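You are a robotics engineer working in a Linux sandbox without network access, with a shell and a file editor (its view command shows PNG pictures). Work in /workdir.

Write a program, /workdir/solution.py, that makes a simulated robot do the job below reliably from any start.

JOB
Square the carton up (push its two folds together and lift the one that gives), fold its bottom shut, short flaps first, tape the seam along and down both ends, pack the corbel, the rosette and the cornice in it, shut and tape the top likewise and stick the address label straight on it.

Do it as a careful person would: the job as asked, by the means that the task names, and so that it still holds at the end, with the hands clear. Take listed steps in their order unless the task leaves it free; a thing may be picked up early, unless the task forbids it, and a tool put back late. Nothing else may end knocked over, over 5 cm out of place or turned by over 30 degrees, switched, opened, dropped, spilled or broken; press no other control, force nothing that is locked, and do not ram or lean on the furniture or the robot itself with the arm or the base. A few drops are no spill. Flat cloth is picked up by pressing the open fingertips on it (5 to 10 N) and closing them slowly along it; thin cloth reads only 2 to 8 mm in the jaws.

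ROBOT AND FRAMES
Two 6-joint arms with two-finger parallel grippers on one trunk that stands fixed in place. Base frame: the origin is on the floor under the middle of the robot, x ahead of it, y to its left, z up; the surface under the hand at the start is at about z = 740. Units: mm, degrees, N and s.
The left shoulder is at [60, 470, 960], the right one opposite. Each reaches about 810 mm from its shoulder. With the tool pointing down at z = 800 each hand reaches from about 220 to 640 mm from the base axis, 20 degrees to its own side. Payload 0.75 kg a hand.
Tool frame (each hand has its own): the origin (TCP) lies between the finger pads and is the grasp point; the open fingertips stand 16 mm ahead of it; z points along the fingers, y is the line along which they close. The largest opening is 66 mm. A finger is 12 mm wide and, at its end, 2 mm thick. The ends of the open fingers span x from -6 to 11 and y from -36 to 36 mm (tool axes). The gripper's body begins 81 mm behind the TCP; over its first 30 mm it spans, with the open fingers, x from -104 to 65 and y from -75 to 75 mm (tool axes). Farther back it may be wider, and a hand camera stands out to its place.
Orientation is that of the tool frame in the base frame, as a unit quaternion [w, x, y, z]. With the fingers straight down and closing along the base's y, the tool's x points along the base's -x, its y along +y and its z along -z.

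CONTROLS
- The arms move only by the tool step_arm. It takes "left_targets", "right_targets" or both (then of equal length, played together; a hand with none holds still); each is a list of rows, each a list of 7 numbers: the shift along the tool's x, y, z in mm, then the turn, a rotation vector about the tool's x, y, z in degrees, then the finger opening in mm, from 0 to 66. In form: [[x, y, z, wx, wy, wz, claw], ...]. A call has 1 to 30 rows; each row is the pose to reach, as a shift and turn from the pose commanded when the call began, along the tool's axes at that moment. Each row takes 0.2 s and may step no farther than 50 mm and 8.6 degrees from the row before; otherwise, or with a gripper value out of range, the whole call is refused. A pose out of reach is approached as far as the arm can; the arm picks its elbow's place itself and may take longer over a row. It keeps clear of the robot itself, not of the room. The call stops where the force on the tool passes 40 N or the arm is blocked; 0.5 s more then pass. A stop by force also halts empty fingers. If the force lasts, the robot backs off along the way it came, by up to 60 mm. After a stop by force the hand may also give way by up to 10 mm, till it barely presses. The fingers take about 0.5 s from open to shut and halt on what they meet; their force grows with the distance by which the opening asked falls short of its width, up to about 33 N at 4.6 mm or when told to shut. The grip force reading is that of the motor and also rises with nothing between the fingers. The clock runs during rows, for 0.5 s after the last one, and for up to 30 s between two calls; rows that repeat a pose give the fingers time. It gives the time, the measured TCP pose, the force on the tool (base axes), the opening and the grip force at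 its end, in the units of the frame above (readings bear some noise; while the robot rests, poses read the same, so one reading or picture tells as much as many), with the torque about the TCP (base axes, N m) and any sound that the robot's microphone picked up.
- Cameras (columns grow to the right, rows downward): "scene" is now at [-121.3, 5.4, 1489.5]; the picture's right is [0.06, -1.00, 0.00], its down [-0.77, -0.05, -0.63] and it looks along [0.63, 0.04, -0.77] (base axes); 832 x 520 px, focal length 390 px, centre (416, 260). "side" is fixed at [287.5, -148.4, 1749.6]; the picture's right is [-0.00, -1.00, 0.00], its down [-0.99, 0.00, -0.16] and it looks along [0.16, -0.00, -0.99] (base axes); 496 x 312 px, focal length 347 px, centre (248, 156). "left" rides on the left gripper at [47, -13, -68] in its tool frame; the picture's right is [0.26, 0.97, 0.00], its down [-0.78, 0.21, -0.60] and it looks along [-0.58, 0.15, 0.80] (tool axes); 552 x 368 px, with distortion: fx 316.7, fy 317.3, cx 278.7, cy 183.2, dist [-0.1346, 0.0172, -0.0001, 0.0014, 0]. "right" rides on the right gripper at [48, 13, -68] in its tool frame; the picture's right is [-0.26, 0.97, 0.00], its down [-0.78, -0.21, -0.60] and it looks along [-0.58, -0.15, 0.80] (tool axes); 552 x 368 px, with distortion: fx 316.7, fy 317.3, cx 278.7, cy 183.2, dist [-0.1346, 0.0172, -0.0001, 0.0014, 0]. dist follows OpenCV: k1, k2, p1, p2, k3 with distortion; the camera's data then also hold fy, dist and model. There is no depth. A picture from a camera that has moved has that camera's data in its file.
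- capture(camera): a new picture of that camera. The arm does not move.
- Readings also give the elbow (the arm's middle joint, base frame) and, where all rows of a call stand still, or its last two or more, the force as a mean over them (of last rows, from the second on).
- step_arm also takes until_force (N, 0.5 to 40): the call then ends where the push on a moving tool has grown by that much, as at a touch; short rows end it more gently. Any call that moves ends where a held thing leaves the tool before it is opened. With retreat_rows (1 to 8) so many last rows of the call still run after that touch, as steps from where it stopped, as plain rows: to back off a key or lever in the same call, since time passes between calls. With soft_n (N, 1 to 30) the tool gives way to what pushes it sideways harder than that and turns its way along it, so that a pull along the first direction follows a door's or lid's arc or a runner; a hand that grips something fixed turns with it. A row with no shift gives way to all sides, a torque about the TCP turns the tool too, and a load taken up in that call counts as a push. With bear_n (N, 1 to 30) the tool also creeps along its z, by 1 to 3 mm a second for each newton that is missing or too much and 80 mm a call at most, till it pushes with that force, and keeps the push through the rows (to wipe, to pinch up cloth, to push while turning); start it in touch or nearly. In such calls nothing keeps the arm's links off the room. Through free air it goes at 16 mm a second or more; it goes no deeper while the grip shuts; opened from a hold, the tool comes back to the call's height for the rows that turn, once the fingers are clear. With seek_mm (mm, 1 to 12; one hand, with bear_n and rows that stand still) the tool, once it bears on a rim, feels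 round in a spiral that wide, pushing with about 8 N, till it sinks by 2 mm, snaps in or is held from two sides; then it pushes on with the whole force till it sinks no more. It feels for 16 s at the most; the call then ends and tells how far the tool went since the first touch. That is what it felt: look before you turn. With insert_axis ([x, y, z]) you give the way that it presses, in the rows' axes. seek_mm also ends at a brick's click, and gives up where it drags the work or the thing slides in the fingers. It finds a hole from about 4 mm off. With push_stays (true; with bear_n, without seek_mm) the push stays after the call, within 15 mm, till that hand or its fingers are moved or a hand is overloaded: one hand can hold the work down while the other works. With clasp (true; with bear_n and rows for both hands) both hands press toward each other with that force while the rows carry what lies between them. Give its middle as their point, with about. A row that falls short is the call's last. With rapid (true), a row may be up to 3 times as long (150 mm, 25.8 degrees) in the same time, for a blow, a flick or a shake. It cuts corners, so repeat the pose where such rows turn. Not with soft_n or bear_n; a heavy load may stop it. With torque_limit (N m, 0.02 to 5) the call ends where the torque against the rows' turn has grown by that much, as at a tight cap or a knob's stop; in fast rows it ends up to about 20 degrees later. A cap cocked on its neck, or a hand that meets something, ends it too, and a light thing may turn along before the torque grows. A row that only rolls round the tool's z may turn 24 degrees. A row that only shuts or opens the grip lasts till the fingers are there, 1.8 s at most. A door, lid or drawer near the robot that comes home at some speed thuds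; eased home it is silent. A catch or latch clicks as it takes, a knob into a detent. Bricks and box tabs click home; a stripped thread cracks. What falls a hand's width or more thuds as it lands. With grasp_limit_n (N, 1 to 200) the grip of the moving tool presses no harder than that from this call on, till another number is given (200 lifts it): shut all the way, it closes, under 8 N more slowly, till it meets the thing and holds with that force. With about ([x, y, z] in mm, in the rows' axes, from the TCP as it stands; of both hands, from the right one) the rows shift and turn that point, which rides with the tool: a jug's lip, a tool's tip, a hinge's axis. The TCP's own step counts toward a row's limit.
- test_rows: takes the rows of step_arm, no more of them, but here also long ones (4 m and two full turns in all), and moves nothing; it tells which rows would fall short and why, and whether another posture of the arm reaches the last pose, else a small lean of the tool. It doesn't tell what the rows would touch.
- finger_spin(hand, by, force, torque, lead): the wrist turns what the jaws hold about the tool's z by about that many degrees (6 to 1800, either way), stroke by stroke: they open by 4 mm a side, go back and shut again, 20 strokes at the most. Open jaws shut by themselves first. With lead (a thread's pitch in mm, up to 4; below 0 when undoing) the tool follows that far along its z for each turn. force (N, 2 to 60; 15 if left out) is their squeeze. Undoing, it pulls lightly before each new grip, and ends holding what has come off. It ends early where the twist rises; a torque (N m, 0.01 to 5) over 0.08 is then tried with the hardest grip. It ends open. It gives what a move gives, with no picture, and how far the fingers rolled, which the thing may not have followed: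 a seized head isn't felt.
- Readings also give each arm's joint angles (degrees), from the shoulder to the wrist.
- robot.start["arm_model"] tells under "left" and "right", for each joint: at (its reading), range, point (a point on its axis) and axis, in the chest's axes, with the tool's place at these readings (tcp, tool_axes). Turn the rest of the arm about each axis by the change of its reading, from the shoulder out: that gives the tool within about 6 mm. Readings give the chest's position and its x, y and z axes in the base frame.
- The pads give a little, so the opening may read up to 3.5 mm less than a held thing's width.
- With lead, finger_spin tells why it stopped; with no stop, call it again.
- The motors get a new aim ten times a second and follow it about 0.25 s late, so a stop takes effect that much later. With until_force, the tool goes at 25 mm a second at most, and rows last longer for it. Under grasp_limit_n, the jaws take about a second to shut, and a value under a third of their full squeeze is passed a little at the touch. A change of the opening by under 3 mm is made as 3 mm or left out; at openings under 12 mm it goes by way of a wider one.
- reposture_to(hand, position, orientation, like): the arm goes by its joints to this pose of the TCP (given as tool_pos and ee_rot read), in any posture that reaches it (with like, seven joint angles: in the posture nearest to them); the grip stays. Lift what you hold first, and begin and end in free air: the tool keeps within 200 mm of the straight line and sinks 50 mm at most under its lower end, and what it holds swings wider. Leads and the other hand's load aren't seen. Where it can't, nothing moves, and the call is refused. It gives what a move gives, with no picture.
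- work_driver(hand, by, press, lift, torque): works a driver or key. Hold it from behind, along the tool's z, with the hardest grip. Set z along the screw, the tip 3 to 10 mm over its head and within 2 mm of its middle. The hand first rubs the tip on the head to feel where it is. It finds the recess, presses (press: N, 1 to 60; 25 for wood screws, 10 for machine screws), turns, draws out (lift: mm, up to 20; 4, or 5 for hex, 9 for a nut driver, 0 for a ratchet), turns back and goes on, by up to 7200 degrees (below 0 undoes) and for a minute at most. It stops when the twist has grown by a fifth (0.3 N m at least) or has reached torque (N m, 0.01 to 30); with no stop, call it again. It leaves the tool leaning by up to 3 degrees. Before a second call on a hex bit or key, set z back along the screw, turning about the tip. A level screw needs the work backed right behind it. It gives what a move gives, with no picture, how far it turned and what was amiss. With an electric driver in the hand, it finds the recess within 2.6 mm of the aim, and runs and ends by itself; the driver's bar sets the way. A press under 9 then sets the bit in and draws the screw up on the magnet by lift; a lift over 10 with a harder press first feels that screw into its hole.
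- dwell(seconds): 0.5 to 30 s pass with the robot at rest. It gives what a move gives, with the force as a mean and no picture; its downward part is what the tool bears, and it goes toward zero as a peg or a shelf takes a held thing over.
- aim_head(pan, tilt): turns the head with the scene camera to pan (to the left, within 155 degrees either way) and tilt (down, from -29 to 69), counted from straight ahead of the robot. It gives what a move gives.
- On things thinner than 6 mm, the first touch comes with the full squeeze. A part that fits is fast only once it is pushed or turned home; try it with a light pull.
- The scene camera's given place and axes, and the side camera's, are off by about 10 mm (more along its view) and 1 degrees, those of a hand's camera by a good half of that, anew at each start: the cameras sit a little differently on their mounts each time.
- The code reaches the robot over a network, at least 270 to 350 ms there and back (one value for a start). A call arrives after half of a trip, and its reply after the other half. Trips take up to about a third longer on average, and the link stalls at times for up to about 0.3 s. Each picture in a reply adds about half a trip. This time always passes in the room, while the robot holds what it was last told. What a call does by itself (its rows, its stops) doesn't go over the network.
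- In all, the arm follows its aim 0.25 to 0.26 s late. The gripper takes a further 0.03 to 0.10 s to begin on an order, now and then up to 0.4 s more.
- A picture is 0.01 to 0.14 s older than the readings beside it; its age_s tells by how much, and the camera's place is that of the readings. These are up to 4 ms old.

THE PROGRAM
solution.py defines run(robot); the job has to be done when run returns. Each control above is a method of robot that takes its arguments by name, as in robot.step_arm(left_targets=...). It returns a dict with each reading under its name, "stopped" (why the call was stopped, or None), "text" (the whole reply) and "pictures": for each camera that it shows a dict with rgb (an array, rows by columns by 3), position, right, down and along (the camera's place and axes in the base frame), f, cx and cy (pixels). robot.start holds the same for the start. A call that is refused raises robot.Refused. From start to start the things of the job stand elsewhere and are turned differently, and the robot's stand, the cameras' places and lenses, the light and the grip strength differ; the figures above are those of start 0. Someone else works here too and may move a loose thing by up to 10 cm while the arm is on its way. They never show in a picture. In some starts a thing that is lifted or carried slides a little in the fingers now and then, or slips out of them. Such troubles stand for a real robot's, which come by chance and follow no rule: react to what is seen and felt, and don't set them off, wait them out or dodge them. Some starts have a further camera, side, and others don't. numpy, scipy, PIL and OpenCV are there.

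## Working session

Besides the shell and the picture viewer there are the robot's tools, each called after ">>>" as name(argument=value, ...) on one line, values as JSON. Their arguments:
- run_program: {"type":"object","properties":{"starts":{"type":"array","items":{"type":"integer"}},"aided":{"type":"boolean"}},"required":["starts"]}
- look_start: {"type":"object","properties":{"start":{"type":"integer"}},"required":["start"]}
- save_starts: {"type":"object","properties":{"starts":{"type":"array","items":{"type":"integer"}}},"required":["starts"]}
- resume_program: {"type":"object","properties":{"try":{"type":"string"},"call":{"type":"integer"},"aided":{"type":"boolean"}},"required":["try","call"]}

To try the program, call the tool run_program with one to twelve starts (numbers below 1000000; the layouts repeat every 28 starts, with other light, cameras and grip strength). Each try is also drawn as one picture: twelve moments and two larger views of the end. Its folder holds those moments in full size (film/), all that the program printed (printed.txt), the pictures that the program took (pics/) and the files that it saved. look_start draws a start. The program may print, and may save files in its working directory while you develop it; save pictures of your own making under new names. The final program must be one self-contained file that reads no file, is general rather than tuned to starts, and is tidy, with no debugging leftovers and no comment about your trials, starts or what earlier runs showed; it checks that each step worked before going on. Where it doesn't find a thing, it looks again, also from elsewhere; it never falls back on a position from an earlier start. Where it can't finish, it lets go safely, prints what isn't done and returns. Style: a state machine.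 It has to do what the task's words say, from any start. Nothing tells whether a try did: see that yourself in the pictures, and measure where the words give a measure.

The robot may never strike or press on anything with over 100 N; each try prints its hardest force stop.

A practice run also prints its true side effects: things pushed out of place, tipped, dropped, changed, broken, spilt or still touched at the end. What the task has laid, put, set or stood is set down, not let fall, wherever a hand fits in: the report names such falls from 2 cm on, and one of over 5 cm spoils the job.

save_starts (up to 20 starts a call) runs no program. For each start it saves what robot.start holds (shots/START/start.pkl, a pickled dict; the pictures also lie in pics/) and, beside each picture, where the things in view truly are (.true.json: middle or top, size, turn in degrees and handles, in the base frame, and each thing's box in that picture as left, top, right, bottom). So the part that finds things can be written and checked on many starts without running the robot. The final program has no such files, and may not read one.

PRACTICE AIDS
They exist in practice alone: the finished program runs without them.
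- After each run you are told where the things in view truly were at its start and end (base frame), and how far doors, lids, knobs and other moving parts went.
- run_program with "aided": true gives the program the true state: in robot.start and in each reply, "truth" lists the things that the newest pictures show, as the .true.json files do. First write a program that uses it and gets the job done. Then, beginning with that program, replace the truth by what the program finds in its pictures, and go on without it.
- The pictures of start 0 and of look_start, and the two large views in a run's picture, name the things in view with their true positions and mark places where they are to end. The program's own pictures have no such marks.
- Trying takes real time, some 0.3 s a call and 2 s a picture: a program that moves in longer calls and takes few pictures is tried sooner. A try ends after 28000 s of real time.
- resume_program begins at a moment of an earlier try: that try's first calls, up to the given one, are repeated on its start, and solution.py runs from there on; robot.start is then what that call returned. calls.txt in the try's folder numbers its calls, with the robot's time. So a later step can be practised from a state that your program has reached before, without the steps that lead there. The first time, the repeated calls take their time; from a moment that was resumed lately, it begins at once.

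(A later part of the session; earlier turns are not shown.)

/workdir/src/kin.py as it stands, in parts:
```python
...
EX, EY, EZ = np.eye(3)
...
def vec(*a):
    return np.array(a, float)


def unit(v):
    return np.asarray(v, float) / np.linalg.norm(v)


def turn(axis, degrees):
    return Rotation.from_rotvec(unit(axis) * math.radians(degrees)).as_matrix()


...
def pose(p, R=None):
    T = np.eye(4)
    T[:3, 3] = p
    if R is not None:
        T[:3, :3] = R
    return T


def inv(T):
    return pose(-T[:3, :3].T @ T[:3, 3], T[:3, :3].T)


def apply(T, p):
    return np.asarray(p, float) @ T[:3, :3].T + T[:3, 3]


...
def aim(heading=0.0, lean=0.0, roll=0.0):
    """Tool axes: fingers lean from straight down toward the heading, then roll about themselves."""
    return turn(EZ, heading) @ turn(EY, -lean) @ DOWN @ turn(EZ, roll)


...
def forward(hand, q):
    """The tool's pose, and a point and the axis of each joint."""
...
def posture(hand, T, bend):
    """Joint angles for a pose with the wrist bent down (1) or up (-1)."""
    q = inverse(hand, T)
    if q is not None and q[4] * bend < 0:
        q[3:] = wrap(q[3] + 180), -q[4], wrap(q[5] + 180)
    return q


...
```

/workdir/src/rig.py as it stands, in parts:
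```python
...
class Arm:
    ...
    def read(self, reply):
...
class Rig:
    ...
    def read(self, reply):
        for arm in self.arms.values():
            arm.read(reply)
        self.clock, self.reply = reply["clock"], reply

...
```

```bash
cd /workdir; cat src/kin.py src/cam.py src/rig.py src/dev.py
```

```text
import math

import cv2
import numpy as np
from scipy.spatial.transform import Rotation

EX, EY, EZ = np.eye(3)
DOWN = np.diag([-1.0, 1.0, -1.0])
SIDE = {"left": 1.0, "right": -1.0}
UPPER, FORE, HAND = math.hypot(300.0, 60.0), 300.0, 199.7
CRANK = math.atan2(60.0, 300.0)
LIMITS = np.array([[-175, 175], [-104, 70], [2, 178], [-175, 175], [-105, 126], [-175, 175]], float)


def vec(*a):
    return np.array(a, float)


def unit(v):
    return np.asarray(v, float) / np.linalg.norm(v)


def turn(axis, degrees):
    return Rotation.from_rotvec(unit(axis) * math.radians(degrees)).as_matrix()


def rotvec(R):
    return np.degrees(Rotation.from_matrix(R).as_rotvec())


def from_rotvec(w):
    return Rotation.from_rotvec(np.radians(w)).as_matrix()


def pose(p, R=None):
    T = np.eye(4)
    T[:3, 3] = p
    if R is not None:
        T[:3, :3] = R
    return T


def inv(T):
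    return pose(-T[:3, :3].T @ T[:3, 3], T[:3, :3].T)


def apply(T, p):
    return np.asarray(p, float) @ T[:3, :3].T + T[:3, 3]


def shifted(T, d):
    return pose(T[:3, 3] + d, T[:3, :3])


def blend(A, B, s):
    w = rotvec(A[:3, :3].T @ B[:3, :3])
    return pose(A[:3, 3] * (1 - s) + B[:3, 3] * s, A[:3, :3] @ from_rotvec(w * s))


def gap(A, B):
    return np.linalg.norm(A[:3, 3] - B[:3, 3]), np.linalg.norm(rotvec(A[:3, :3].T @ B[:3, :3]))


def wrap(a, period=360.0):
    return (a + period / 2) % period - period / 2


def aim(heading=0.0, lean=0.0, roll=0.0):
    """Tool axes: fingers lean from straight down toward the heading, then roll about themselves."""
    return turn(EZ, heading) @ turn(EY, -lean) @ DOWN @ turn(EZ, roll)


def quat(R):
    x, y, z, w = Rotation.from_matrix(R).as_quat()
    return [float(w), float(x), float(y), float(z)]


def from_quat(q):
    return Rotation.from_quat([q[1], q[2], q[3], q[0]]).as_matrix()


def forward(hand, q):
    """The tool's pose, and a point and the axis of each joint."""
    s = SIDE[hand]
    shoulder = vec(60.0, 470.0 * s, 960.0)
    R1 = turn(EZ, -s * q[0])
    a = math.radians(q[1]) + CRANK
    elbow = shoulder + R1 @ vec(math.sin(a), 0, math.cos(a)) * UPPER
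    R3 = R1 @ turn(EY, q[1] + q[2] - 90.0)
    wrist = elbow + R3[:, 0] * FORE
    R4 = R3 @ turn(EX, -s * q[3])
    R5 = R4 @ turn(EY, q[4])
    R6 = R5 @ turn(EX, -s * q[5]) @ turn(EY, 90.0)
    points = np.array([shoulder, shoulder, elbow, wrist, wrist, wrist])
    axes = np.array([-s * EZ, R1[:, 1], R1[:, 1], -s * R3[:, 0], R4[:, 1], -s * R5[:, 0]])
    return pose(wrist + R6[:, 2] * HAND, R6), points, axes


def jacobian(hand, q):
    T, points, axes = forward(hand, q)
    return np.vstack([np.cross(axes, T[:3, 3] - points).T / 1000.0, axes.T])


def inverse(hand, T, near=None):
    """Joint angles for a pose, with the wrist nearest to the given ones; None out of reach."""
    s = SIDE[hand]
    w = T[:3, 3] - T[:3, 2] * HAND - vec(60.0, 470.0 * s, 960.0)
    r, d = math.hypot(w[0], w[1]), np.linalg.norm(w)
    if not 30.0 < d < UPPER + FORE - 0.5:
        return None
    q0 = -s * math.degrees(math.atan2(w[1], w[0]))
    q1 = math.degrees(math.atan2(r, w[2]) - math.acos((UPPER ** 2 + d * d - FORE ** 2) / (2 * UPPER * d)) - CRANK)
    q2 = math.degrees(math.acos((d * d - UPPER ** 2 - FORE ** 2) / (2 * UPPER * FORE)) + CRANK)
    M = (turn(EZ, -s * q0) @ turn(EY, q1 + q2 - 90.0)).T @ T[:3, :3] @ turn(EY, -90.0)
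    b = math.degrees(math.acos(np.clip(M[0, 0], -1, 1)))
    a, c = math.degrees(math.atan2(M[1, 0], -M[2, 0])), math.degrees(math.atan2(M[0, 1], M[0, 2]))
    options = [vec(q0, q1, q2, -s * a, b, -s * c), vec(q0, q1, q2, wrap(-s * a + 180), -b, wrap(-s * c + 180))]
    if near is None:
        return min(options, key=lambda q: abs(q[3]) + 0.5 * abs(q[5]))
    for q in options:
        q[[3, 5]] = near[[3, 5]] + wrap(q[[3, 5]] - near[[3, 5]])
    return min(options, key=lambda q: np.abs(q - near).sum())


def posture(hand, T, bend):
    """Joint angles for a pose with the wrist bent down (1) or up (-1)."""
    q = inverse(hand, T)
    if q is not None and q[4] * bend < 0:
        q[3:] = wrap(q[3] + 180), -q[4], wrap(q[5] + 180)
    return q


def margin(q):
    """Degrees by which the joints stay inside their ranges."""
    return -90.0 if q is None else float(min((q - LIMITS[:, 0]).min(), (LIMITS[:, 1] - q).min()))


def follow(hand, path, q):
    """The least margin along a path that begins near the joint angles q, and the angles at its end."""
    least = 180.0
    for T in path:
        last, q = q, inverse(hand, T, q)
        if q is None or (last is not None and np.abs(q - last).max() > 60):
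            return -90.0, last
        least = min(least, margin(q))
    return least, q


class Camera:
    """A picture with the place and the lens of its camera."""

    def __init__(self, shot):
        self.rgb = np.ascontiguousarray(shot["rgb"])
        axes = np.array([shot["right"], shot["down"], shot["along"]], float).T
        self.T = pose(shot["position"], Rotation.from_matrix(axes).as_matrix())
        self.f = vec(shot["f"], shot.get("fy", shot["f"]))
        self.c = vec(shot["cx"], shot["cy"])
        self.dist = np.array(shot.get("dist", np.zeros(5)), float)

    def project(self, points):
        p = apply(inv(self.T), points)
        n = p[..., :2] / np.maximum(p[..., 2:], 1e-3)
        k1, k2, p1, p2, k3 = self.dist
        x, y = n[..., 0], n[..., 1]
        r2 = np.minimum(x * x + y * y, 3.0)
        radial = 1 + r2 * (k1 + r2 * (k2 + r2 * k3))
        u = x * radial + 2 * p1 * x * y + p2 * (r2 + 2 * x * x)
        v = y * radial + p1 * (r2 + 2 * y * y) + 2 * p2 * x * y
        return np.stack([u, v], -1) * self.f + self.c - 0.5

    def rays(self, pixels):
        K = np.array([[self.f[0], 0, self.c[0]], [0, self.f[1], self.c[1]], [0, 0, 1]])
        n = cv2.undistortPoints(np.asarray(pixels, float).reshape(-1, 1, 2) + 0.5, K, self.dist)[:, 0]
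        return np.c_[n, np.ones(len(n))] @ self.T[:3, :3].T

    def on_level(self, pixels, z):
        d = self.rays(pixels)
        return self.T[:3, 3] + d * ((z - self.T[2, 3]) / d[:, 2])[:, None]

    def sample(self, points, image=None):
        uv = self.project(points).astype(np.float32)
        return cv2.remap(self.rgb if image is None else image, uv[..., 0], uv[..., 1], cv2.INTER_LINEAR)


SAG = vec(0.0, 1.8, 1.2, 2.5, 1.8, 0.0)
FRICTION = vec(0.12, 0.55, 0.55, 0.25, 0.3, 0.2)
STIFFNESS = np.radians(vec(75.0, 130.0, 160.0, 30.0, 60.0, 20.0))


class Trouble(Exception):
    """A step did not work."""


class Arm:
    """One arm: where it is meant to be, what it was told, where it reads, and how its joints give."""

    def __init__(self, hand):
        self.hand = hand
        self.play, self.run, self.nudge = np.zeros(6), np.zeros(6), np.zeros(6)
        self.give = np.c_[SAG, FRICTION, np.zeros((6, 2))]
        self.doubt = np.array([np.diag([(0.3 * s) ** 2, (0.5 * f) ** 2, (0.4 * s) ** 2, 0.04])
                               for s, f in zip(SAG, FRICTION)])
        self.grip, self.load, self.push = 66.0, 0.0, np.zeros(3)
        self.at = self.told = self.want = self.q = self.q_want = None
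        self.force = self.moment = self.opening = self.squeeze = None

    def read(self, reply):
        h = self.hand
        self.at = pose(reply[h + "_tool_pos"], from_quat(reply[h + "_ee_rot"]))
        self.q = np.delete(np.array(reply[h + "_joint angles"], float), 2)
        q = inverse(h, self.at, self.q)
        if q is not None and np.abs(q - self.q).max() < 1.0:
            self.q = q
        self.force, self.moment = np.array(reply[h + "_ft_force"]), np.array(reply[h + "_moment"])
        self.opening, self.squeeze = reply[h + "_opening"], reply[h + "_grasp_force"]

    def rest_here(self, told, exact=False):
        self.told, self.want, self.q_want = told, self.at.copy(), self.q.copy()
        self.play[:] = self.run[:] = 0
        self.keep_order()
        if not exact:
            self.doubt[:, 3, 3] += (FRICTION + 0.1) ** 2

    def terms(self, q):
        lever = -jacobian(self.hand, q)[2]
        return np.c_[lever, -self.play, lever * self.load, np.ones(6)]

    def lead(self, q):
        """By how much each joint's command has to differ from its angle."""
        return self.push @ jacobian(self.hand, q)[:3] / STIFFNESS - (self.terms(q) * self.give).sum(1)

    def keep_order(self, change=0.0):
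        q = inverse(self.hand, self.told, self.q_want)
        if q is not None:
            self.nudge = np.clip(q + change - self.q_want - self.lead(self.q_want), -3, 3)

    def order(self, T):
        """The command that makes the soft joints come to rest at T."""
        q = inverse(self.hand, T, self.q_want)
        if margin(q) < 0:
            raise Trouble(f"the {self.hand} hand cannot reach {np.round(T[:3, 3])}")
        dq = q - self.q_want
        self.play = np.clip(self.play + dq / 0.2, -1, 1)
        self.run = np.where(dq * self.run >= 0, self.run + dq, dq)
        self.nudge *= math.exp(-np.abs(dq[:3]).max() / 1.5 - np.abs(dq[3:]).max() / 4.0)
        self.want, self.q_want = T, q
        return forward(self.hand, q + self.lead(q) + self.nudge)[0]

    def learn(self):
        """After a move through free air: a Kalman step on each joint's sag and friction."""
        q = inverse(self.hand, self.told, self.q)
        if q is None:
            return
        for j, x in enumerate(self.terms(self.q_want)):
            if abs(self.run[j]) > 1.0:
                P = self.doubt[j]
                P[3, 3] += 0.01
                gain = P @ x / (x @ P @ x + (0.03 if j < 3 else 0.1))
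                self.give[j] += gain * np.clip(self.q[j] - q[j] - x @ self.give[j], -1.5, 1.5)
                P -= np.outer(gain, x @ P)
        self.give[:, 1] = np.clip(self.give[:, 1], 0.3 * FRICTION, 2.5 * FRICTION)
        self.run[:] = 0
        self.keep_order()

    def trim(self):
        """Changes the command by the distance between the wanted and the read pose."""
        error = self.q_want - self.q
        error[np.abs(error) < 0.08] = 0
        play = np.where((error * self.play > 0.5 * np.abs(error)) | (error == 0), self.play, 0.7 * np.sign(error))
        change = 0.9 * error + self.give[:, 1] * (play - self.play)
        self.play = play
        self.keep_order(change)


class Rig:
    """Moves both arms along paths of base-frame poses."""

    def __init__(self, robot):
        self.robot = robot
        self.left, self.right = Arm("left"), Arm("right")
        self.arms = {"left": self.left, "right": self.right}
        self.clock = 0.0
        self.read(robot.start)
        for arm in self.arms.values():
            arm.rest_here(arm.at.copy())

    def read(self, reply):
        for arm in self.arms.values():
            arm.read(reply)
        self.clock, self.reply = reply["clock"], reply

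    def look(self, camera):
        return Camera(self.robot.capture(camera=camera)["pictures"][camera])

    def wait(self, seconds):
        self.read(self.robot.dwell(seconds=seconds))

    def swing(self, hand, T, like=None):
        """Goes to T by the joints, through free air."""
        arm = self.arms[hand]
        q = inverse(hand, T, like)
        if q is None:
            raise Trouble(f"the {hand} hand cannot reach {np.round(T[:3, 3])}")
        self.read(self.robot.reposture_to(hand=hand, position=T[:3, 3].tolist(), orientation=quat(T[:3, :3]),
                                          like=np.insert(q, 2, 0.0).tolist()))
        arm.rest_here(T, exact=True)
        arm.give[:, 3], arm.doubt[:, 3, :], arm.doubt[:, :, 3] = 0, 0, 0
        arm.doubt[:, 3, 3] = 0.04
        arm.keep_order()

    def by_joints(self, hand, T, bend=None):
        """The path on which the joints turn evenly to where T needs them; bend is the wrist's sign there."""
        start = self.arms[hand].q_want
        end = posture(hand, T, bend or np.sign(start[4]))
        if margin(end) < 0:
            raise Trouble(f"the {hand} hand cannot reach {np.round(T[:3, 3])}")
        stations = [start, end]
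        if start[4] * end[4] < 0:
            middle = start + (end - start) * start[4] / (start[4] - end[4])
            stations[1:1] = [np.r_[middle[:4], 17.5 * np.sign(q[4]), middle[5]] for q in (start, end)]
        path = []
        for a, b in zip(stations, stations[1:]):
            n = math.ceil(np.abs((b - a) * vec(2, 2, 1.5, 1, 1, 1)).max() / 5.01)
            path += [forward(hand, a + (b - a) * s)[0] for s in np.linspace(0, 1, n + 1)[1:]]
        return path

    def move(self, left=None, right=None, speed=150.0, grips=None, hold=0, **options):
        """Runs through the poses given for each hand (lists of equal length); tells why it stopped."""
        paths = {h: [p] if isinstance(p, np.ndarray) else list(p)
                 for h, p in (("left", left), ("right", right)) if p is not None}
        for h, g in (grips or {}).items():
            self.arms[h].grip = g
        step, twist = min(speed * 0.2, 36.0), min(max(speed * 0.045, 2.0), 6.0)
        rows = {h: [] for h in paths}
        for k in range(max(len(p) for p in paths.values())):
            legs = {h: (p[min(k, len(p)) - 1] if k else self.arms[h].want, p[min(k, len(p) - 1)])
                    for h, p in paths.items()}
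            n = max(1, math.ceil(max(max(d / step, a / twist) for d, a in (gap(*leg) for leg in legs.values()))))
            for h, leg in legs.items():
                rows[h] += [blend(*leg, (i + 1) / n) for i in range(n)]
        for h in rows:
            rows[h] += rows[h][-1:] * hold
        count = len(next(iter(rows.values())))
        size = math.ceil(count / math.ceil(count / 28))
        for i in range(0, count, size):
            stop = self.send({h: r[i:i + size] for h, r in rows.items()}, options)
            if stop:
                return stop
        return None

    def send(self, rows, options):
        orders = {h: [self.arms[h].order(T) for T in r] for h, r in rows.items()}
        jumps = [gap(self.arms[h].told, o[0]) for h, o in orders.items()]
        extra = math.ceil(max(max(d / 48.0, a / 8.3) for d, a in jumps)) - 1
        targets = {}
        for h, o in orders.items():
            arm = self.arms[h]
            o[:0] = [blend(arm.told, o[0], (i + 1) / (extra + 1)) for i in range(extra)]
            steps = [inv(arm.told) @ T for T in o]
            targets[h + "_targets"] = [[*D[:3, 3].tolist(), *rotvec(D[:3, :3]).tolist(), float(arm.grip)] for D in steps]
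        self.read(self.robot.step_arm(**targets, **options))
        stop = self.reply["stopped"]
        for h, o in orders.items():
            arm = self.arms[h]
            if h + " hand out of reach" in self.reply["text"]:
                stop = stop or "out of reach"
                arm.rest_here(forward(h, arm.q + arm.lead(arm.q))[0])
            elif not self.reply["stopped"] and "bear_n" not in options:
                arm.told = o[-1]
            elif stop and "row's line" in self.reply["text"]:
                line = [blend(A, B, s) for A, B in zip([arm.told] + o, o) for s in np.linspace(0, 1, 6)]
                arm.rest_here(min(line, key=lambda T: np.dot(gap(T, arm.at), (1.0, 0.5))))
            else:
                arm.rest_here(arm.at.copy())
        if stop and "now the measured one" in self.reply["text"]:
            for arm in self.arms.values():
                arm.rest_here(arm.at.copy())
        return stop

    def settle(self, *hands, within=1.5, rounds=3):
        """Trims the commands till the hands read where they are meant to be."""
        for _ in range(rounds):
            off = [h for h in hands if np.dot(gap(self.arms[h].at, self.arms[h].want), (1.0, 1.0)) > within + 0.5]
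            if not off:
                return
            for h in off:
                self.arms[h].trim()
            self.send({h: [self.arms[h].want] * 2 for h in off}, {})

    def go(self, left=None, right=None, within=1.5, **options):
        """A move through free air that ends where it is meant to."""
        stop = self.move(left, right, **options)
        if not stop:
            hands = [h for h, p in (("left", left), ("right", right)) if p is not None]
            for h in hands:
                self.arms[h].learn()
            self.settle(*hands, within=within)
        return stop

    def fingers(self, hand, opening, **options):
        return self.move(**{hand: self.arms[hand].want}, grips={hand: opening}, hold=2, **options)


import pickle, os, time, sys
np.set_printoptions(precision=1, suppress=True, linewidth=200)
_LOG = open('log.txt', 'w')
def say(*a):
    print(*a, file=_LOG, flush=True)

class Spy:
    """Counts calls and keeps the newest truth."""
    def __init__(self, robot, n=0):
        self.r, self.n, self.start, self.Refused = robot, n, robot.start, robot.Refused
        self.truth = {}
        self.note(robot.start)
    def note(self, rep):
        for t in rep.get('truth') or []:
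            self.truth[t['name']] = dict(t, n=self.n)
    def __getattr__(self, name):
        def f(**kw):
            self.n += 1
            rep = getattr(self.r, name)(**kw)
            self.note(rep)
            if rep.get('stopped'): say('   STOP', self.n, [l for l in rep['text'].split('\n') if 'stopped' in l])
            for l in rep['text'].split('\n'):
                if 'sound' in l or 'heard' in l or 'short' in l: say('   ', self.n, l[:500])
            return rep
        return f

def carton_state(spy):
    t = spy.truth
    c = t.get('carton', {})
    s = f"c{[int(v) for v in c.get('centre',[])]} y{c.get('yaw')} t{c.get('tilt')}{'' if c.get('n')==spy.n else '?'} "
    for w in ('left', 'back', 'right'):
        k = f'carton {w} wall'
        if k in t: s += f"{w[0].upper()}={t[k]['now']:.0f}{'' if t[k]['n']==spy.n else '?'} "
    for e in ('bottom', 'top'):
        s += e[0] + '['
        for w in ('left', 'right', 'front', 'back'):
            k = f'carton {w} {e} flap'
            s += (f"{t[k]['now']:.0f}{'' if t[k]['n']==spy.n else '?'} " if k in t else '- ')
        s += '] '
    return s

def show(rig, tag, cams=('scene',)):
    for c in cams: rig.look(c)
    say(f'#{rig.robot.n} {tag}:', carton_state(rig.robot), '|', *[f"{h[0]} e{(a.at[:3,3]-a.want[:3,3]).round().astype(int)} F{a.force.round().astype(int)}" for h, a in rig.arms.items()])

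def mark(rig, name, **extra):
    rig.wait(0.5)
    pickle.dump((rig.robot.n, {h: a.__dict__ for h, a in rig.arms.items()}, rig.robot.truth, extra), open(f'mark_{name}.pkl', 'wb'))
    say(f'MARK {name} call {rig.robot.n}')

def resume(robot, run, name):
    import glob
    n, arms, truth, extra = pickle.load(open(glob.glob(f'/workdir/runs/{run}*/mark_{name}.pkl')[0], 'rb'))
    rig = Rig(Spy(robot, n))
    rig.robot.truth = {**truth, **rig.robot.truth}
    for h, d in arms.items():
        assert gap(d['at'], rig.arms[h].at)[0] < 3
        rig.arms[h].__dict__.update(d)
    return rig, extra

def tip(p, R, y=0.0):
    """The pose that has the fingertips at p."""
    return pose(np.asarray(p, float) - 16.0 * R[:, 2] - y * R[:, 1], R)
def cs(a):
    return math.cos(math.radians(a)), math.sin(math.radians(a))
JLOG = []
_send = Rig.send
def send_logged(self, rows, options):
    stop = _send(self, rows, options)
    for h in rows:
        a = self.arms[h]
        JLOG.append(dict(n=self.robot.n, h=h, qw=a.q_want.copy(), qc=inverse(h, a.told, a.q), q=inverse(h, a.at, a.q), play=a.play.copy(), bias=a.give[:,1].copy(), F=a.force, M=a.moment, e=a.at[:3,3]-a.want[:3,3], stop=stop, t=self.clock, load=a.load))
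    pickle.dump(JLOG, open('jlog.pkl', 'wb'))
    return stop
Rig.send = send_logged

def frame(rig, name='carton'):
    t = rig.robot.truth[name]
    return pose([*t['centre'][:2], 740.0], turn(EZ, t['yaw'] + 90)), t['yaw'] + 90
def tips(arm):
    return arm.at[:3, 3] + 16 * arm.at[:3, 2]
def fresh(robot, n):
    rig = Rig(Spy(robot, n))
    for a in rig.arms.values(): a.grip = round(a.opening)
    return rig
def stood_frame(rig):
    """x: along the seam to the far right end, y: across to the left; origin on the table."""
    t = rig.robot.truth
    F, B = vec(*t['carton']['centre']), vec(*t['carton back wall']['centre'])
    h = wrap(t['carton']['yaw'] + 45, 180) - 45
    return pose([*((F + B) / 2)[:2], 740.0], turn(EZ, h)), h
```

View /workdir/start0/pics/000_scene.png

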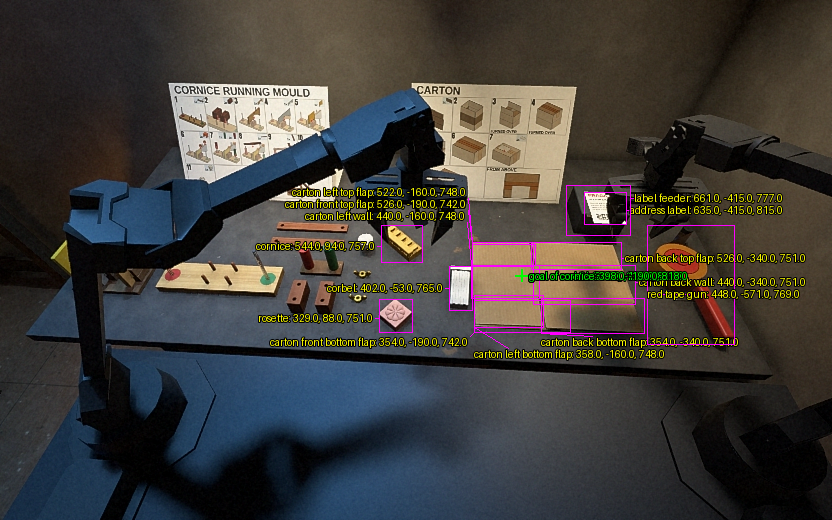

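```bash
cd /workdir; cat tmp/run.py; ls runs runs/018_start15 runs/018_start15/pics; cat runs/018_start15/log.txt | cut -c1-220; cat shots/15/pics/000_scene.true.json | head -c 5000
```

```text
def run(robot):
    rig,_=resume(robot,'018','stood'); L,R=rig.left,rig.right
    K,h=stood_frame(rig); say(K[:3,3],h)
    Z=172
    def kp(s,n,z,hd,lean,roll,y=0): return tip(apply(K,vec(s,n,z)),aim(h+hd,lean,roll),y)
    def kv(*a): return K[:3,:3]@vec(*a)
    def arc(b,r,off):
        c,s=cs(b); return r*s-off*c, r*c+off*s
    def near(b,r,off=8,up=0):
        d,z=arc(b,r,off); return kp(-106.5+d,20,Z-4+z+up,0,45,0)
    rig.go(rig.by_joints('left',near(0,58,30,50)),rig.by_joints('right',kp(40,-76,Z+110,-90,0,-90)),grips={'left':44,'right':40})
    rig.go(near(0,58,25),kp(40,-76,Z-12,-90,0,-90),speed=100)
    rig.fingers('right',0); R.push=vec(0,0,-5); rig.move(right=R.want,hold=1); show(rig,'pinch')
    for bs in ((0,15,30),(45,60),(75,90)):
        c,s=cs(bs[-1]); L.push=kv(c,0,-s)*3
        rig.move([near(b,58-b/9,6) for b in bs],speed=50); show(rig,f'near{bs[-1]}')
    L.push=vec(0,0,-10); rig.move(L.want,hold=2); show(rig,'press',('left','scene'))
    R.push=vec(0,0,0); rig.fingers('right',40); rig.move(right=shifted(R.want,vec(0,0,110)),speed=100); show(rig,'let go')
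    mark(rig,'near')
    K,h=stood_frame(rig)
    def far(b,r,off=2,up=0):
        d,z=arc(b,r,off); return kp(106.5-d,-28,Z-4+z+up,-90+15,0,0,34*SG)
    SG=1 if (aim(h-75,0,0)[:,1]@kv(1,0,0))>0 else -1
    rig.go(right=far(45,60,10,50),grips={'right':66}); say(R.q)
    rig.go(right=far(38,60,10)); show(rig,'ready',('right','scene'))
    for bs in ((45,60),(75,90)):
        c,s=cs(bs[-1]); R.push=kv(-c,0,-s)*3
        rig.move(right=[far(b,60+max(0,b-45)/45*12) for b in bs],speed=40); show(rig,f'far{bs[-1]}',('right','scene'))
    R.push=vec(0,0,-10); rig.move(right=R.want,hold=2)
    L.push=vec(0,0,0); rig.move(shifted(L.want,kv(-15,0,30)),speed=50); show(rig,'both',('right','scene'))
    mark(rig,'both')
runs:
003_start0
004_start0
005_start0
006_start6
007_start6
008_start6
009_start6
010_start15
011_start15
012_start15
013_start15
014_start15
015_start15
016_start15
017_start15
018_start15
019_start15
020_start15
021_start15
022_start15
023_start15

runs/018_start15:
calls.txt
film
film.png
jlog.pkl
log.txt
mark_stood.pkl
pics
printed.txt
solution.py

runs/018_start15/pics:
108_scene.json
108_scene.png
114_scene.json
114_scene.png
121_right.json
121_right.png
122_scene.json
122_scene.png
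127_right.json
127_right.png
128_scene.json
128_scene.png
130_scene.json
130_scene.png
132_scene.json
132_scene.png
134_scene.json
134_scene.png
136_scene.json
136_scene.png
138_scene.json
138_scene.png
144_scene.json
144_scene.png
151_scene.json
151_scene.png
#90 clear: c[472, -30, 743] y-105.0 t1 L=83? B=97 R=83 b[41? -0 -2? 0 ] t[- -0 - 0 ]  | l e[-1  0 -1] F[1 0 5] r e[ 0 -2 15] F[ 3  1 -3]
#97 before: c[472, -30, 743] y-105.0 t1 L=83 B=97 R=83 b[41 -0 -2 0 ] t[- -0 - 0 ]  | l e[-1  1 -3] F[-1  0  1] r e[1 1 0] F[-1 -9  4]
#103 in: c[472, -30, 743] y-105.0 t1 L=83 B=97 R=83 b[41 -0 -2 0 ] t[0 -0 - 0 ]  | l e[-1  1 -4] F[0 1 1] r e[ 0 -1  1] F[2 4 0]
#105 grip: c[473, -25, 746] y-106.0 t2 L=82 B=98 R=82 b[41 -0 -3 0 ] t[0 -0 - 0 ]  | l e[-1  1 -4] F[0 0 1] r e[ 0 -1  0] F[2 1 1]
2.9
#107 flip0: c[382, -15, 838] y-105.0 t28 L=82 B=98 R=82? b[41 -0 -3 0 ] t[0 -0? 0 0 ]  | l e[-1  1 -4] F[0 1 0] r e[-2  6 -2] F[ 0  3 -5]
#109 flip1: c[291, 28, 936] y-124.0 t72 L=82 B=98 R=82 b[41 -0 -3 0 ] t[0 -0 0? 0 ]  | l e[-1  1 -4] F[0 1 0] r e[-3  5  4] F[ -8 -14  -7]
#111 flip2: c[354, 78, 961] y-167.0 t90 L=82 B=98 R=82 b[40 -0 -3 0 ] t[0 -0 0? 0 ]  | l e[-1  1 -4] F[ 0  0 -1] r e[-2  5 -1] F[12 14  3]
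#113 flip3: c[445, 31, 882] y149.0 t90 L=82 B=98 R=82 b[40 -0 -4 0 ] t[0 -0 0? 0 ]  | l e[-1  1 -4] F[0 0 1] r e[-1  4  4] F[1 1 2]
#119 down: c[445, 26, 864] y148.0 t90 L=82 B=98 R=82 b[40 -0 -4 -0 ] t[0 -0 0? -0 ]  | l e[-1  1 -4] F[-1  1  0] r e[-2  1  2] F[0 1 6]
#125 stood: c[445, 27, 864] y148.0 t90 L=82? B=98 R=82 b[40? -0 -4 -0 ] t[0? -0? 0? -0? ]  | l e[-1  1 -4] F[-1  0  0] r e[ 0 -1  1] F[-4 -3 -4]
MARK stood call 126
{"time_s": 0.0, "things": [{"name": "corbel", "centre": [631.0, -51.0, 765.0], "size": [85.0, 48.0, 50.0], "yaw": -94.0, "tilt": 0, "foot_top_z": [740.0, 790.0], "box": [455, 224, 487, 251]}, {"name": "carton inside", "top": [398.0, -140.0, 818.0], "size": [198.0, 138.0], "yaw": -90.0}, {"name": "rosette", "centre": [560.0, 111.0, 751.0], "size": [52.0, 52.0, 22.0], "yaw": -10.0, "tilt": 0, "foot_top_z": [740.0, 762.0], "box": [399, 245, 423, 267]}, {"name": "cornice", "centre": [644.0, -221.0, 757.0], "size": [110.0, 44.0, 34.0], "yaw": -154.0, "tilt": 0, "foot_top_z": [740.0, 774.0], "box": [516, 224, 552, 261]}, {"name": "address label", "centre": [635.0, -365.0, 815.0], "size": [76.0, 114.0, 0.0], "yaw": -90.0, "tilt": 0, "foot_top_z": [814.0, 816.0], "box": [576, 217, 615, 249]}, {"name": "mould stock", "centre": [485.0, 760.0, 811.0], "size": [12.0, 240.0, 119.0], "yaw": -90.0, "tilt": 0, "foot_top_z": [752.0, 871.0], "box": [121, 204, 194, 290]}, {"name": "mould slipper", "centre": [405.0, 560.0, 800.0], "size": [280.0, 75.0, 121.0], "yaw": -90.0, "tilt": 0, "foot_top_z": [740.0, 861.0], "box": [163, 255, 286, 306]}, {"name": "zinc cornice profile", "centre": [485.0, 820.0, 794.0], "size": [2.0, 240.0, 85.0], "yaw": -90.0, "tilt": 0, "foot_top_z": [752.0, 837.0], "box": [99, 203, 167, 288]}, {"name": "carton back bottom flap", "centre": [354.0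, -290.0, 751.0], "handles": [[324.0, -324.0, 751.0]], "moves": "turns", "axis": [0.0, -1.0, 0.0], "pivot": [392.0, -290.0, 751.0], "now": 0.0, "shut_open": [90.0, 0.0], "box": [529, 317, 628, 356]}, {"name": "carton back wall", "centre": [440.0, -290.0, 751.0], "moves": "turns", "axis": [-1.0, 0.0, 0.0], "pivot": [440.0, -395.0, 749.0], "now": 178.0, "shut_open": [90.0, 0.0], "box": [524, 285, 621, 326]}, {"name": "packing piece", "centre": [420.0, 880.0, 805.0], "size": [8.0, 104.0, 90.0], "yaw": -90.0, "tilt": 0, "foot_top_z": [760.0, 850.0], "box": [72, 230, 118, 285]}, {"name": "carton back top flap", "centre": [526.0, -290.0, 751.0], "handles": [[556.0, -290.0, 751.0]], "moves": "turns", "axis": [0.0, 1.0, 0.0], "pivot": [488.0, -290.0, 751.0], "now": 0.0, "shut_open": [90.0, 0.0], "box": [523, 263, 610, 292]}, {"name": "red tape gun", "centre": [449.0, -521.0, 769.0], "size": [307.0, 125.0, 58.0], "yaw": 2.0, "tilt": 0, "foot_top_z": [740.0, 798.0], "handles": [[356.0, -542.0, 769.0]], "box": [636, 252, 719, 370]}, {"name": "carton front bottom flap", "centre": [354.0, -140.0, 742.0], "handles": [[324.0, -106.0, 742.0]], "moves": "turns", "axis": [0.0, 1.0, 0.0], "pivot": [392.0, -140.0, 742.0], "now": 0.0, "shut_open": [90.0, 0.0], "box": [463, 319, 556, 351]}, {"name": "red pillar", "centre": [455.0, 360.0, 784.0], "size": [24.0, 24.0, 65.0], "yaw": -90.0, "tilt": 0, "foot_top_z": [752.0, 817.0], "box": [299, 257, 314, 281]}, {"name": "carton left bottom flap", "centre": [358.0, -110.0, 748.0], "handles": [[328.0, -134.0, 749.0]], "moves": "turns", "axis": [0.0, -1.0, 0.03], "pivot": [396.0, -110.0, 748.0], "now": 0.0, "shut_open": [90.0, 0.0], "box": [463, 312, 529, 345]}]}
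```

```bash
cd /workdir; cat tmp/hd.py; cat > tmp/geo.py <<'E'
exec(open('/workdir/src/kin.py').read())
np.set_printoptions(precision=0, suppress=True, linewidth=200)
def cs(a): return math.cos(math.radians(a)), math.sin(math.radians(a))
def tip(p,R,y=0.0): return pose(np.asarray(p,float)-16*R[:,2]-y*R[:,1],R)
def box(T,x,y,z,name=''):
    lo=np.array([x[0],y[0],z[0]],float);hi=np.array([x[1],y[1],z[1]],float)
    return (T@pose((lo+hi)/2),(hi-lo)/2,name)
def hand_boxes(T,op,hand=None,q=None,fingers=True):
    B=[box(T,(-22,22),(-75,75),(-135,-81),'rail'),box(T,(-104,-20),(-24,24),(-150,-81),'mount'),box(T,(20,65),(-30,30),(-111,-58),'cam'),box(T,(-32,32),(-32,32),(-225,-135),'wrist')]
    if fingers:
      for sg in (1,-1):
        for z0 in range(0,96,16):
            w=min(6+0.3*(z0+8),27); t=2+0.27*(z0+8)
            B.append(box(T,(-w,w),sorted((sg*op/2,sg*(op/2+t))),(16-z0-16,16-z0),f'fing{z0}'))
    if q is not None:
        _,P,_=forward(hand,q)
        for a,b,nm,r in ((P[2],P[3],'fore',30),(P[0],P[2],'upper',35)):
            z=unit(b-a);x=unit(np.cross(z,EZ+0.01));B.append(box(pose(a,np.c_[x,np.cross(z,x),z]),(-r,r),(-r,r),(0,np.linalg.norm(b-a)),nm))
    return B
def pts(b,step=8):
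    T,h,_=b
    g=[np.linspace(-v,v,max(2,int(2*v/step)+1)) for v in h]
    P=np.stack(np.meshgrid(*g,indexing='ij'),-1).reshape(-1,3)
    P=P[(np.abs(np.abs(P)-h)<1e-6).any(1)]
    return apply(T,P)
def sdf(b,P):
    d=np.abs(apply(inv(b[0]),P))-b[1]
    return np.linalg.norm(np.maximum(d,0),axis=1)+np.minimum(d.max(1),0)
def clear(A,B):
    best=(999,'','')
    for a in A:
        P=None
        for b in B:
            if np.linalg.norm(a[0][:3,3]-b[0][:3,3])-np.linalg.norm(a[1])-np.linalg.norm(b[1])>best[0]: continue
            if P is None: P=pts(a)
            d=min(sdf(b,P).min(),sdf(a,pts(b)).min())
            if d<best[0]: best=(int(round(d)),a[2],b[2])
    return best
def carton(K,Z,near=0,far=0,plus=0,minus=0):
    B={'body':box(K,(-108,108),(-78,78),(0,Z-4),'body')}
    for nm,hd,d,w,zz,b in (('far',0,105,72,Z-4,far),('near',180,105,72,Z-4,near),('plus',90,75,105,Z,plus),('minus',-90,75,105,Z,minus)):
        H=K@pose(vec(0,0,0),turn(EZ,hd))@pose(vec(d,0,zz),turn(EY,-b))
        B[nm]=box(H,(0,3),(-w,w),(0,76),nm)
    return B
TABLE=box(np.eye(4),(150,900),(-700,900),(700,740),'table'); PLATE=box(np.eye(4),(-100,190),(-700,700),(790,833),'plate')
E
cat > tmp/c1.py <<'E'
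from geo import *
for cx,cy,h in ((396,-32,-32),(380,-25,-36)):
  for Z in (172,96):
    K=pose(vec(cx,cy,740),turn(EZ,h))
    def kp(s,n,z,hd,lean,roll,y=0): return tip(apply(K,vec(s,n,Z+z)),aim(h+hd,lean,roll),y)
    def rep(nm,TL,oL,TR,oR,C,skip=()):
        qL,qR=posture('left',TL,1),posture('right',TR,1)
        if qL is None or qR is None: print(nm,'unreach',qL,qR); return
        A,B=hand_boxes(TL,oL,'left',qL),hand_boxes(TR,oR,'right',qR)
        fl=[v for k,v in C.items() if k not in skip]+[TABLE,PLATE]
        print(nm,qL,qR,clear(A,B),clear([a for a in A if a[2]!='fing0'],fl),clear([a for a in B if a[2]!='fing0'],fl))
    print(cx,Z)
    for hd,lean,roll in ((135,30,0),(135,30,90),(135,30,-90),(150,35,-90),(150,35,90),(180,30,-90),(180,30,90)):
        rep(f'far{hd},{lean},{roll}',kp(0,30,0,90,0,0),66,kp(78,-15,0,hd,lean,roll),0,carton(K,Z,90,90))
    rep('pinch',kp(-106.5,30,-12,90,0,0),3,kp(113,-15,55,135,30,90),0,carton(K,Z),('near','body'))
    for hd,lean,roll in ((90,50,90),(90,50,-90),(90,60,0),(90,60,-90)):
        rep(f'minus{hd},{lean},{roll}',kp(0,30,0,90,0,0),66,kp(40,-25,3,hd,lean,roll),0,carton(K,Z,90,90,0,90))
    rep('plus',kp(-40,0,3,0,45,0),50,kp(40,-25,3,90,50,-90),0,carton(K,Z,90,90,90,90))
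    rep('plus0',kp(-40,60,55,0,45,0),50,kp(40,-25,3,90,50,-90),0,carton(K,Z,90,90,0,90))
  break
E
cd tmp; python3 c1.py
```

```text
import sys; sys.path.insert(0,'/workdir/src')
from kin import *
np.set_printoptions(precision=0,suppress=True,linewidth=200)
def tip(p,R,y=0): return pose(np.asarray(p,float)-16*R[:,2]-y*R[:,1],R)
def cs(a): return math.cos(math.radians(a)), math.sin(math.radians(a))
396 172
far135,30,0 unreach None [ 34.  33.  72.  31.  66. -80.]
far135,30,90 unreach None [34. 33. 72. 31. 66. 10.]
far135,30,-90 unreach None [  34.   33.   72.   31.   66. -170.]
far150,35,-90 unreach None [ 31.  39.  63.  36.  78. 175.]
far150,35,90 unreach None [31. 39. 63. 36. 78. -5.]
far180,30,-90 unreach None [ 34.  59.  25.  29. 107. 162.]
far180,30,90 unreach None [ 34.  59.  25.  29. 107. -18.]
pinch [ 58.  30.  74.   0.  76. 116.] [30. 34. 59. 29. 78. 13.] (126, 'rail', 'rail') (9, 'mount', 'plus') (0, 'fing16', 'far')
minus90,50,90 unreach None [ 44.  14. 113.  72.  12.   9.]
minus90,50,-90 unreach None [  44.   14.  113.   72.   12. -171.]
minus90,60,0 unreach None [  43.   15.  119.  135.   19. -145.]
minus90,60,-90 unreach None [ 43.  15. 119. 135.  19. 125.]
plus [ 67.  23.  96. -50.  32.  71.] [  44.   14.  113.   72.   12. -171.] (31, 'rail', 'mount') (2, 'fing16', 'minus') (4, 'fing16', 'minus')
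plus0 [ 60.  14. 100. -39.  31.  55.] [  44.   14.  113.   72.   12. -171.] (91, 'rail', 'mount') (7, 'fing48', 'plus') (4, 'fing16', 'minus')
396 96
far135,30,0 [ 54.  62.  28.   0.  90. 112.] [ 34.  39.  78.  34.  57. -87.] (-15, 'rail', 'mount') (17, 'fing16', 'near') (-5, 'cam', 'minus')
far135,30,90 [ 54.  62.  28.   0.  90. 112.] [34. 39. 78. 34. 57.  3.] (2, 'rail', 'rail') (17, 'fing16', 'near') (-17, 'cam', 'minus')
far135,30,-90 [ 54.  62.  28.   0.  90. 112.] [  34.   39.   78.   34.   57. -177.] (2, 'rail', 'rail') (17, 'fing16', 'near') (-4, 'fing80', 'minus')
far150,35,-90 [ 54.  62.  28.   0.  90. 112.] [ 31.  45.  69.  38.  69. 169.] (8, 'rail', 'rail') (17, 'fing16', 'near') (3, 'mount', 'minus')
far150,35,90 [ 54.  62.  28.   0.  90. 112.] [ 31.  45.  69.  38.  69. -11.] (8, 'rail', 'rail') (17, 'fing16', 'near') (-20, 'cam', 'minus')
far180,30,-90 [ 54.  62.  28.   0.  90. 112.] [ 34.  59.  39.  27.  95. 155.] (1, 'rail', 'rail') (17, 'fing16', 'near') (11, 'fing16', 'far')
far180,30,90 [ 54.  62.  28.   0.  90. 112.] [ 34.  59.  39.  27.  95. -25.] (1, 'rail', 'rail') (17, 'fing16', 'near') (-5, 'cam', 'minus')
pinch [ 58.  36.  80.   0.  65. 116.] [30. 37. 69. 31. 67.  7.] (126, 'rail', 'rail') (9, 'mount', 'plus') (0, 'fing16', 'far')
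minus90,50,90 [ 54.  62.  28.   0.  90. 112.] [ 44.  24. 116. 130.  14. -50.] (16, 'cam', 'rail') (17, 'fing16', 'near') (4, 'fing16', 'minus')
minus90,50,-90 [ 54.  62.  28.   0.  90. 112.] [ 44.  24. 116. 130.  14. 130.] (16, 'cam', 'rail') (17, 'fing16', 'near') (4, 'fing16', 'minus')
minus90,60,0 [ 54.  62.  28.   0.  90. 112.] [  43.   27.  121.  152.   30. -163.] (26, 'cam', 'mount') (17, 'fing16', 'near') (-1, 'fing16', 'minus')
minus90,60,-90 [ 54.  62.  28.   0.  90. 112.] [ 43.  27. 121. 152.  30. 107.] (37, 'cam', 'rail') (17, 'fing16', 'near') (1, 'fing16', 'minus')
plus [ 67.  31.  99. -68.  26.  92.] [ 44.  24. 116. 130.  14. 130.] (31, 'rail', 'mount') (2, 'fing16', 'minus') (4, 'fing16', 'minus')
plus0 [ 60.  21. 105. -58.  23.  76.] [ 44.  24. 116. 130.  14. 130.] (91, 'rail', 'mount') (7, 'fing48', 'plus') (4, 'fing16', 'minus')
```

```bash
cd /workdir; sed -n '/^def run/,$p' runs/018_start15/solution.py; echo ------; sed -n '/^def run/,$p' runs/017_start15/solution.py; cut -c1-200 runs/017_start15/log.txt
```

```text
def run(robot):
    rig=fresh(robot,85); L,R=rig.left,rig.right
    rig.move(shifted(L.want,vec(-20,60,120)),shifted(R.want,vec(0,-60,80)))
    rig.go(left=rig.by_joints('left',tip([330,250,1020],aim(-60,30))))
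    show(rig,'clear')
    B=vec(*rig.robot.truth['carton back wall']['centre']); h0=rig.robot.truth['carton']['yaw']+90
    v=vec(*cs(h0),0); p0=B-38*v; p1=vec(352,-96,902)
    R0=aim(h0,90,-90)
    like=vec(71,55,73,-92,87,38)
    rig.go(right=rig.by_joints('right',tip(p0-110*v+vec(0,-40,90),R0),like),grips={'right':40})
    rig.go(right=tip(p0-105*v,R0)); show(rig,'before',('right','scene'))
    rig.go(right=tip(p0,R0),speed=80); show(rig,'in',('right','scene'))
    rig.fingers('right',0); show(rig,'grip'); say(R.opening)
    def P(s): return tip(p0*(1-s)+p1*s+vec(0,0,110*math.sin(math.pi*s)**.6+15*s),aim(h0+(-120-h0)*max(0,s-.4)/.6,90*min(1,max(0,1-(s-.1)/.5)),-90))
    for k in range(4):
        rig.move(right=[P(s) for s in np.linspace(k/4,k/4+.25,6)[1:]],speed=100); show(rig,f'flip{k}')
    rig.go(right=R.want)
    rig.move(right=tip(p1,aim(-120,0,-90)),speed=30); show(rig,'down')
    rig.fingers('right',30); rig.move(right=shifted(R.want,vec(0,0,110)),speed=80); 
    rig.go(right=rig.by_joints('right',tip([300,-300,1020],aim(60,30))))
    show(rig,'stood')
    mark(rig,'stood')
------
def run(robot):
    rig,_=resume(robot,'014','gave'); L,R=rig.left,rig.right
    X=440
    c,s=cs(35); D=tips(R)-150*vec(0,-c,s); say(D)
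    for a in (45,60,75,87):
        c,s=cs(a); u=unit(vec(0,210+150*c,-150*s))
        R.push=u*5; L.push=-u*5*vec(1,1,0)
        rig.move(L.want,tip(D+150*vec(0,-c,s),aim(90,40)),speed=40)
    R.push=vec(0,3,-12); L.push=vec(0,0,0)
    rig.move(L.want,R.want,hold=2)
    rig.move(left=shifted(L.want,vec(0,25,25)),speed=40); show(rig,'alone')
    C,yaw=frame(rig); H=apply(C,vec(-44,106.5,85))
    def lp(b,r,hd,off=3):
        c,s=cs(b); return tip(H+C[:3,:3]@(vec(-c,-s,0)*r+vec(-s,c,0)*off),aim(hd,72))
    rig.move(left=shifted(L.want,vec(0,30,120)))
    say(L.q); rig.go(left=rig.by_joints('left',shifted(lp(0,55,-55,40),vec(0,0,80)))); say(L.q)
    rig.go(left=lp(0,55,-55,20)); show(rig,'ready')
    mark(rig,'ready')
    rig.move(left=[lp(b,55,-55+b/3) for b in (0,15,30,45)],speed=60); show(rig,'b45')
    rig.move(left=[lp(b,55,-55+b/3) for b in (30,15,0)],speed=60); show(rig,'b45 back')
    rig.move(left=[lp(b,55,-55+b/3) for b in (15,30,45,60,75,90)],speed=60); show(rig,'b90')
    rig.move(left=[lp(b,55,-55+b/3) for b in (75,60,45,30,15)],speed=60); show(rig,'b90 back')
    rig.move(left=[lp(b,55-b/4,-55+b/3) for b in (15,30,45,60,75,90,105,120)],speed=60); show(rig,'b120')
    mark(rig,'b120')
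    rig.move(left=[lp(b,55-b/4,-55+b/3) for b in (105,90,75,60,45,30)],speed=60); show(rig,'b120 back')
    rig.move(left=[lp(b,55-b/4,-55+b/3) for b in (45,60,75,90,100)],speed=60); show(rig,'b100')
    R.push=vec(0,0,0)
    rig.move(right=shifted(R.want,vec(0,-40,20)),speed=40); show(rig,'right off')
    rig.move(left=shifted(L.want,vec(-60,40,0)),speed=40); show(rig,'left off')
    rig.wait(5); show(rig,'later')
[ 441.4 -149.5  742.1]
#57 alone: c[442, -42, 742] y-90.0 t0 L=90 B=90 R=90 b[0 -0 0? 0 ] t[0 -0 0? 0? ]  | l e[ 2 -4  9] F[ 8 -6 -8] r e[-3  6  2] F[ 3 -1 20]
[ 26.8  23.8 100.3  58.1  48.4 -11.7]
[ 49.9  12.3 140.9  -6.9 -45.3   3.5]
#63 ready: c[442, -42, 742] y-90.0 t0 L=90 B=90 R=90 b[0 -0 0 0 ] t[0? -0 0? 0 ]  | l e[-1  1  0] F[ 4 -3  4] r e[-2  6  2] F[-2 -2 18]
MARK ready call 64
#66 b45: c[442, -42, 742] y-90.0 t0 L=90 B=90 R=90 b[42 -0 0 0 ] t[0 -0 0? 0 ]  | l e[ 1  3 -3] F[-4 10  7] r e[-2  5  2] F[-2 -4 20]
#68 b45 back: c[442, -42, 742] y-90.0 t0 L=90 B=90 R=90 b[19 -0 0 0 ] t[0? -0 0? 0 ]  | l e[-3 -2  2] F[ 4 -4 -8] r e[-2  5  2] F[-1 -2 19]
#70 b90: c[443, -42, 742] y-90.0 t0 L=89 B=91 R=89 b[80 -0 0 0 ] t[0 -0 0? 0 ]  | l e[-6 -3 -2] F[-5  9  5] r e[-2  5  2] F[-2 -3 19]
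#72 b90 back: c[443, -42, 742] y-90.0 t0 L=89 B=91 R=89 b[40 -0 0 0 ] t[0? -0 0? 0 ]  | l e[-4  0  1] F[ 4 -6 -8] r e[-2  5  2] F[-2 -2 19]
#74 b120: c[462, -35, 742] y-100.0 t0 L=88 B=92 R=88 b[57 -0 0 0 ] t[0 -0 0? 0 ]  | l e[-3  0 -2] F[-3  8  5] r e[-2  4  1] F[-2 -2 17]
MARK b120 call 75
#77 b120 back: c[462, -35, 742] y-100.0 t0 L=88 B=92 R=88 b[40 -0 0 0 ] t[0? -0 0? 0 ]  | l e[-3  0 -1] F[ 3 -7 -8] r e[-2  4  0] F[-2 -2 18]
#79 b100: c[471, -33, 742] y-104.0 t0 L=87 B=93 R=87 b[42 -0 0 0 ] t[0 -0 0? 0 ]  | l e[-3 -2 -1] F[-3  8  5] r e[-2  5  0] F[-2 -2 16]
#81 right off: c[472, -31, 743] y-105.0 t1 L=84 B=96 R=84 b[41 -0 -2 0 ] t[0 -0 0? 0 ]  | l e[-3 -2 -1] F[-2  5  5] r e[1 2 4] F[ 9  4 -4]
#83 left off: c[472, -30, 743] y-105.0 t1 L=83 B=97 R=83 b[41 -0 -2 0 ] t[0? -0 0? 0 ]  | l e[0 1 0] F[ 3 -7 -8] r e[1 1 5] F[ 8  4 -3]
#85 later: c[472, -30, 743] y-105.0 t1 L=83 B=97 R=83 b[41 -0 -2 0 ] t[0? -0 0? 0 ]  | l e[-1  3  1] F[ 2 -6 -7] r e[0 1 5] F[ 7  3 -3]
```

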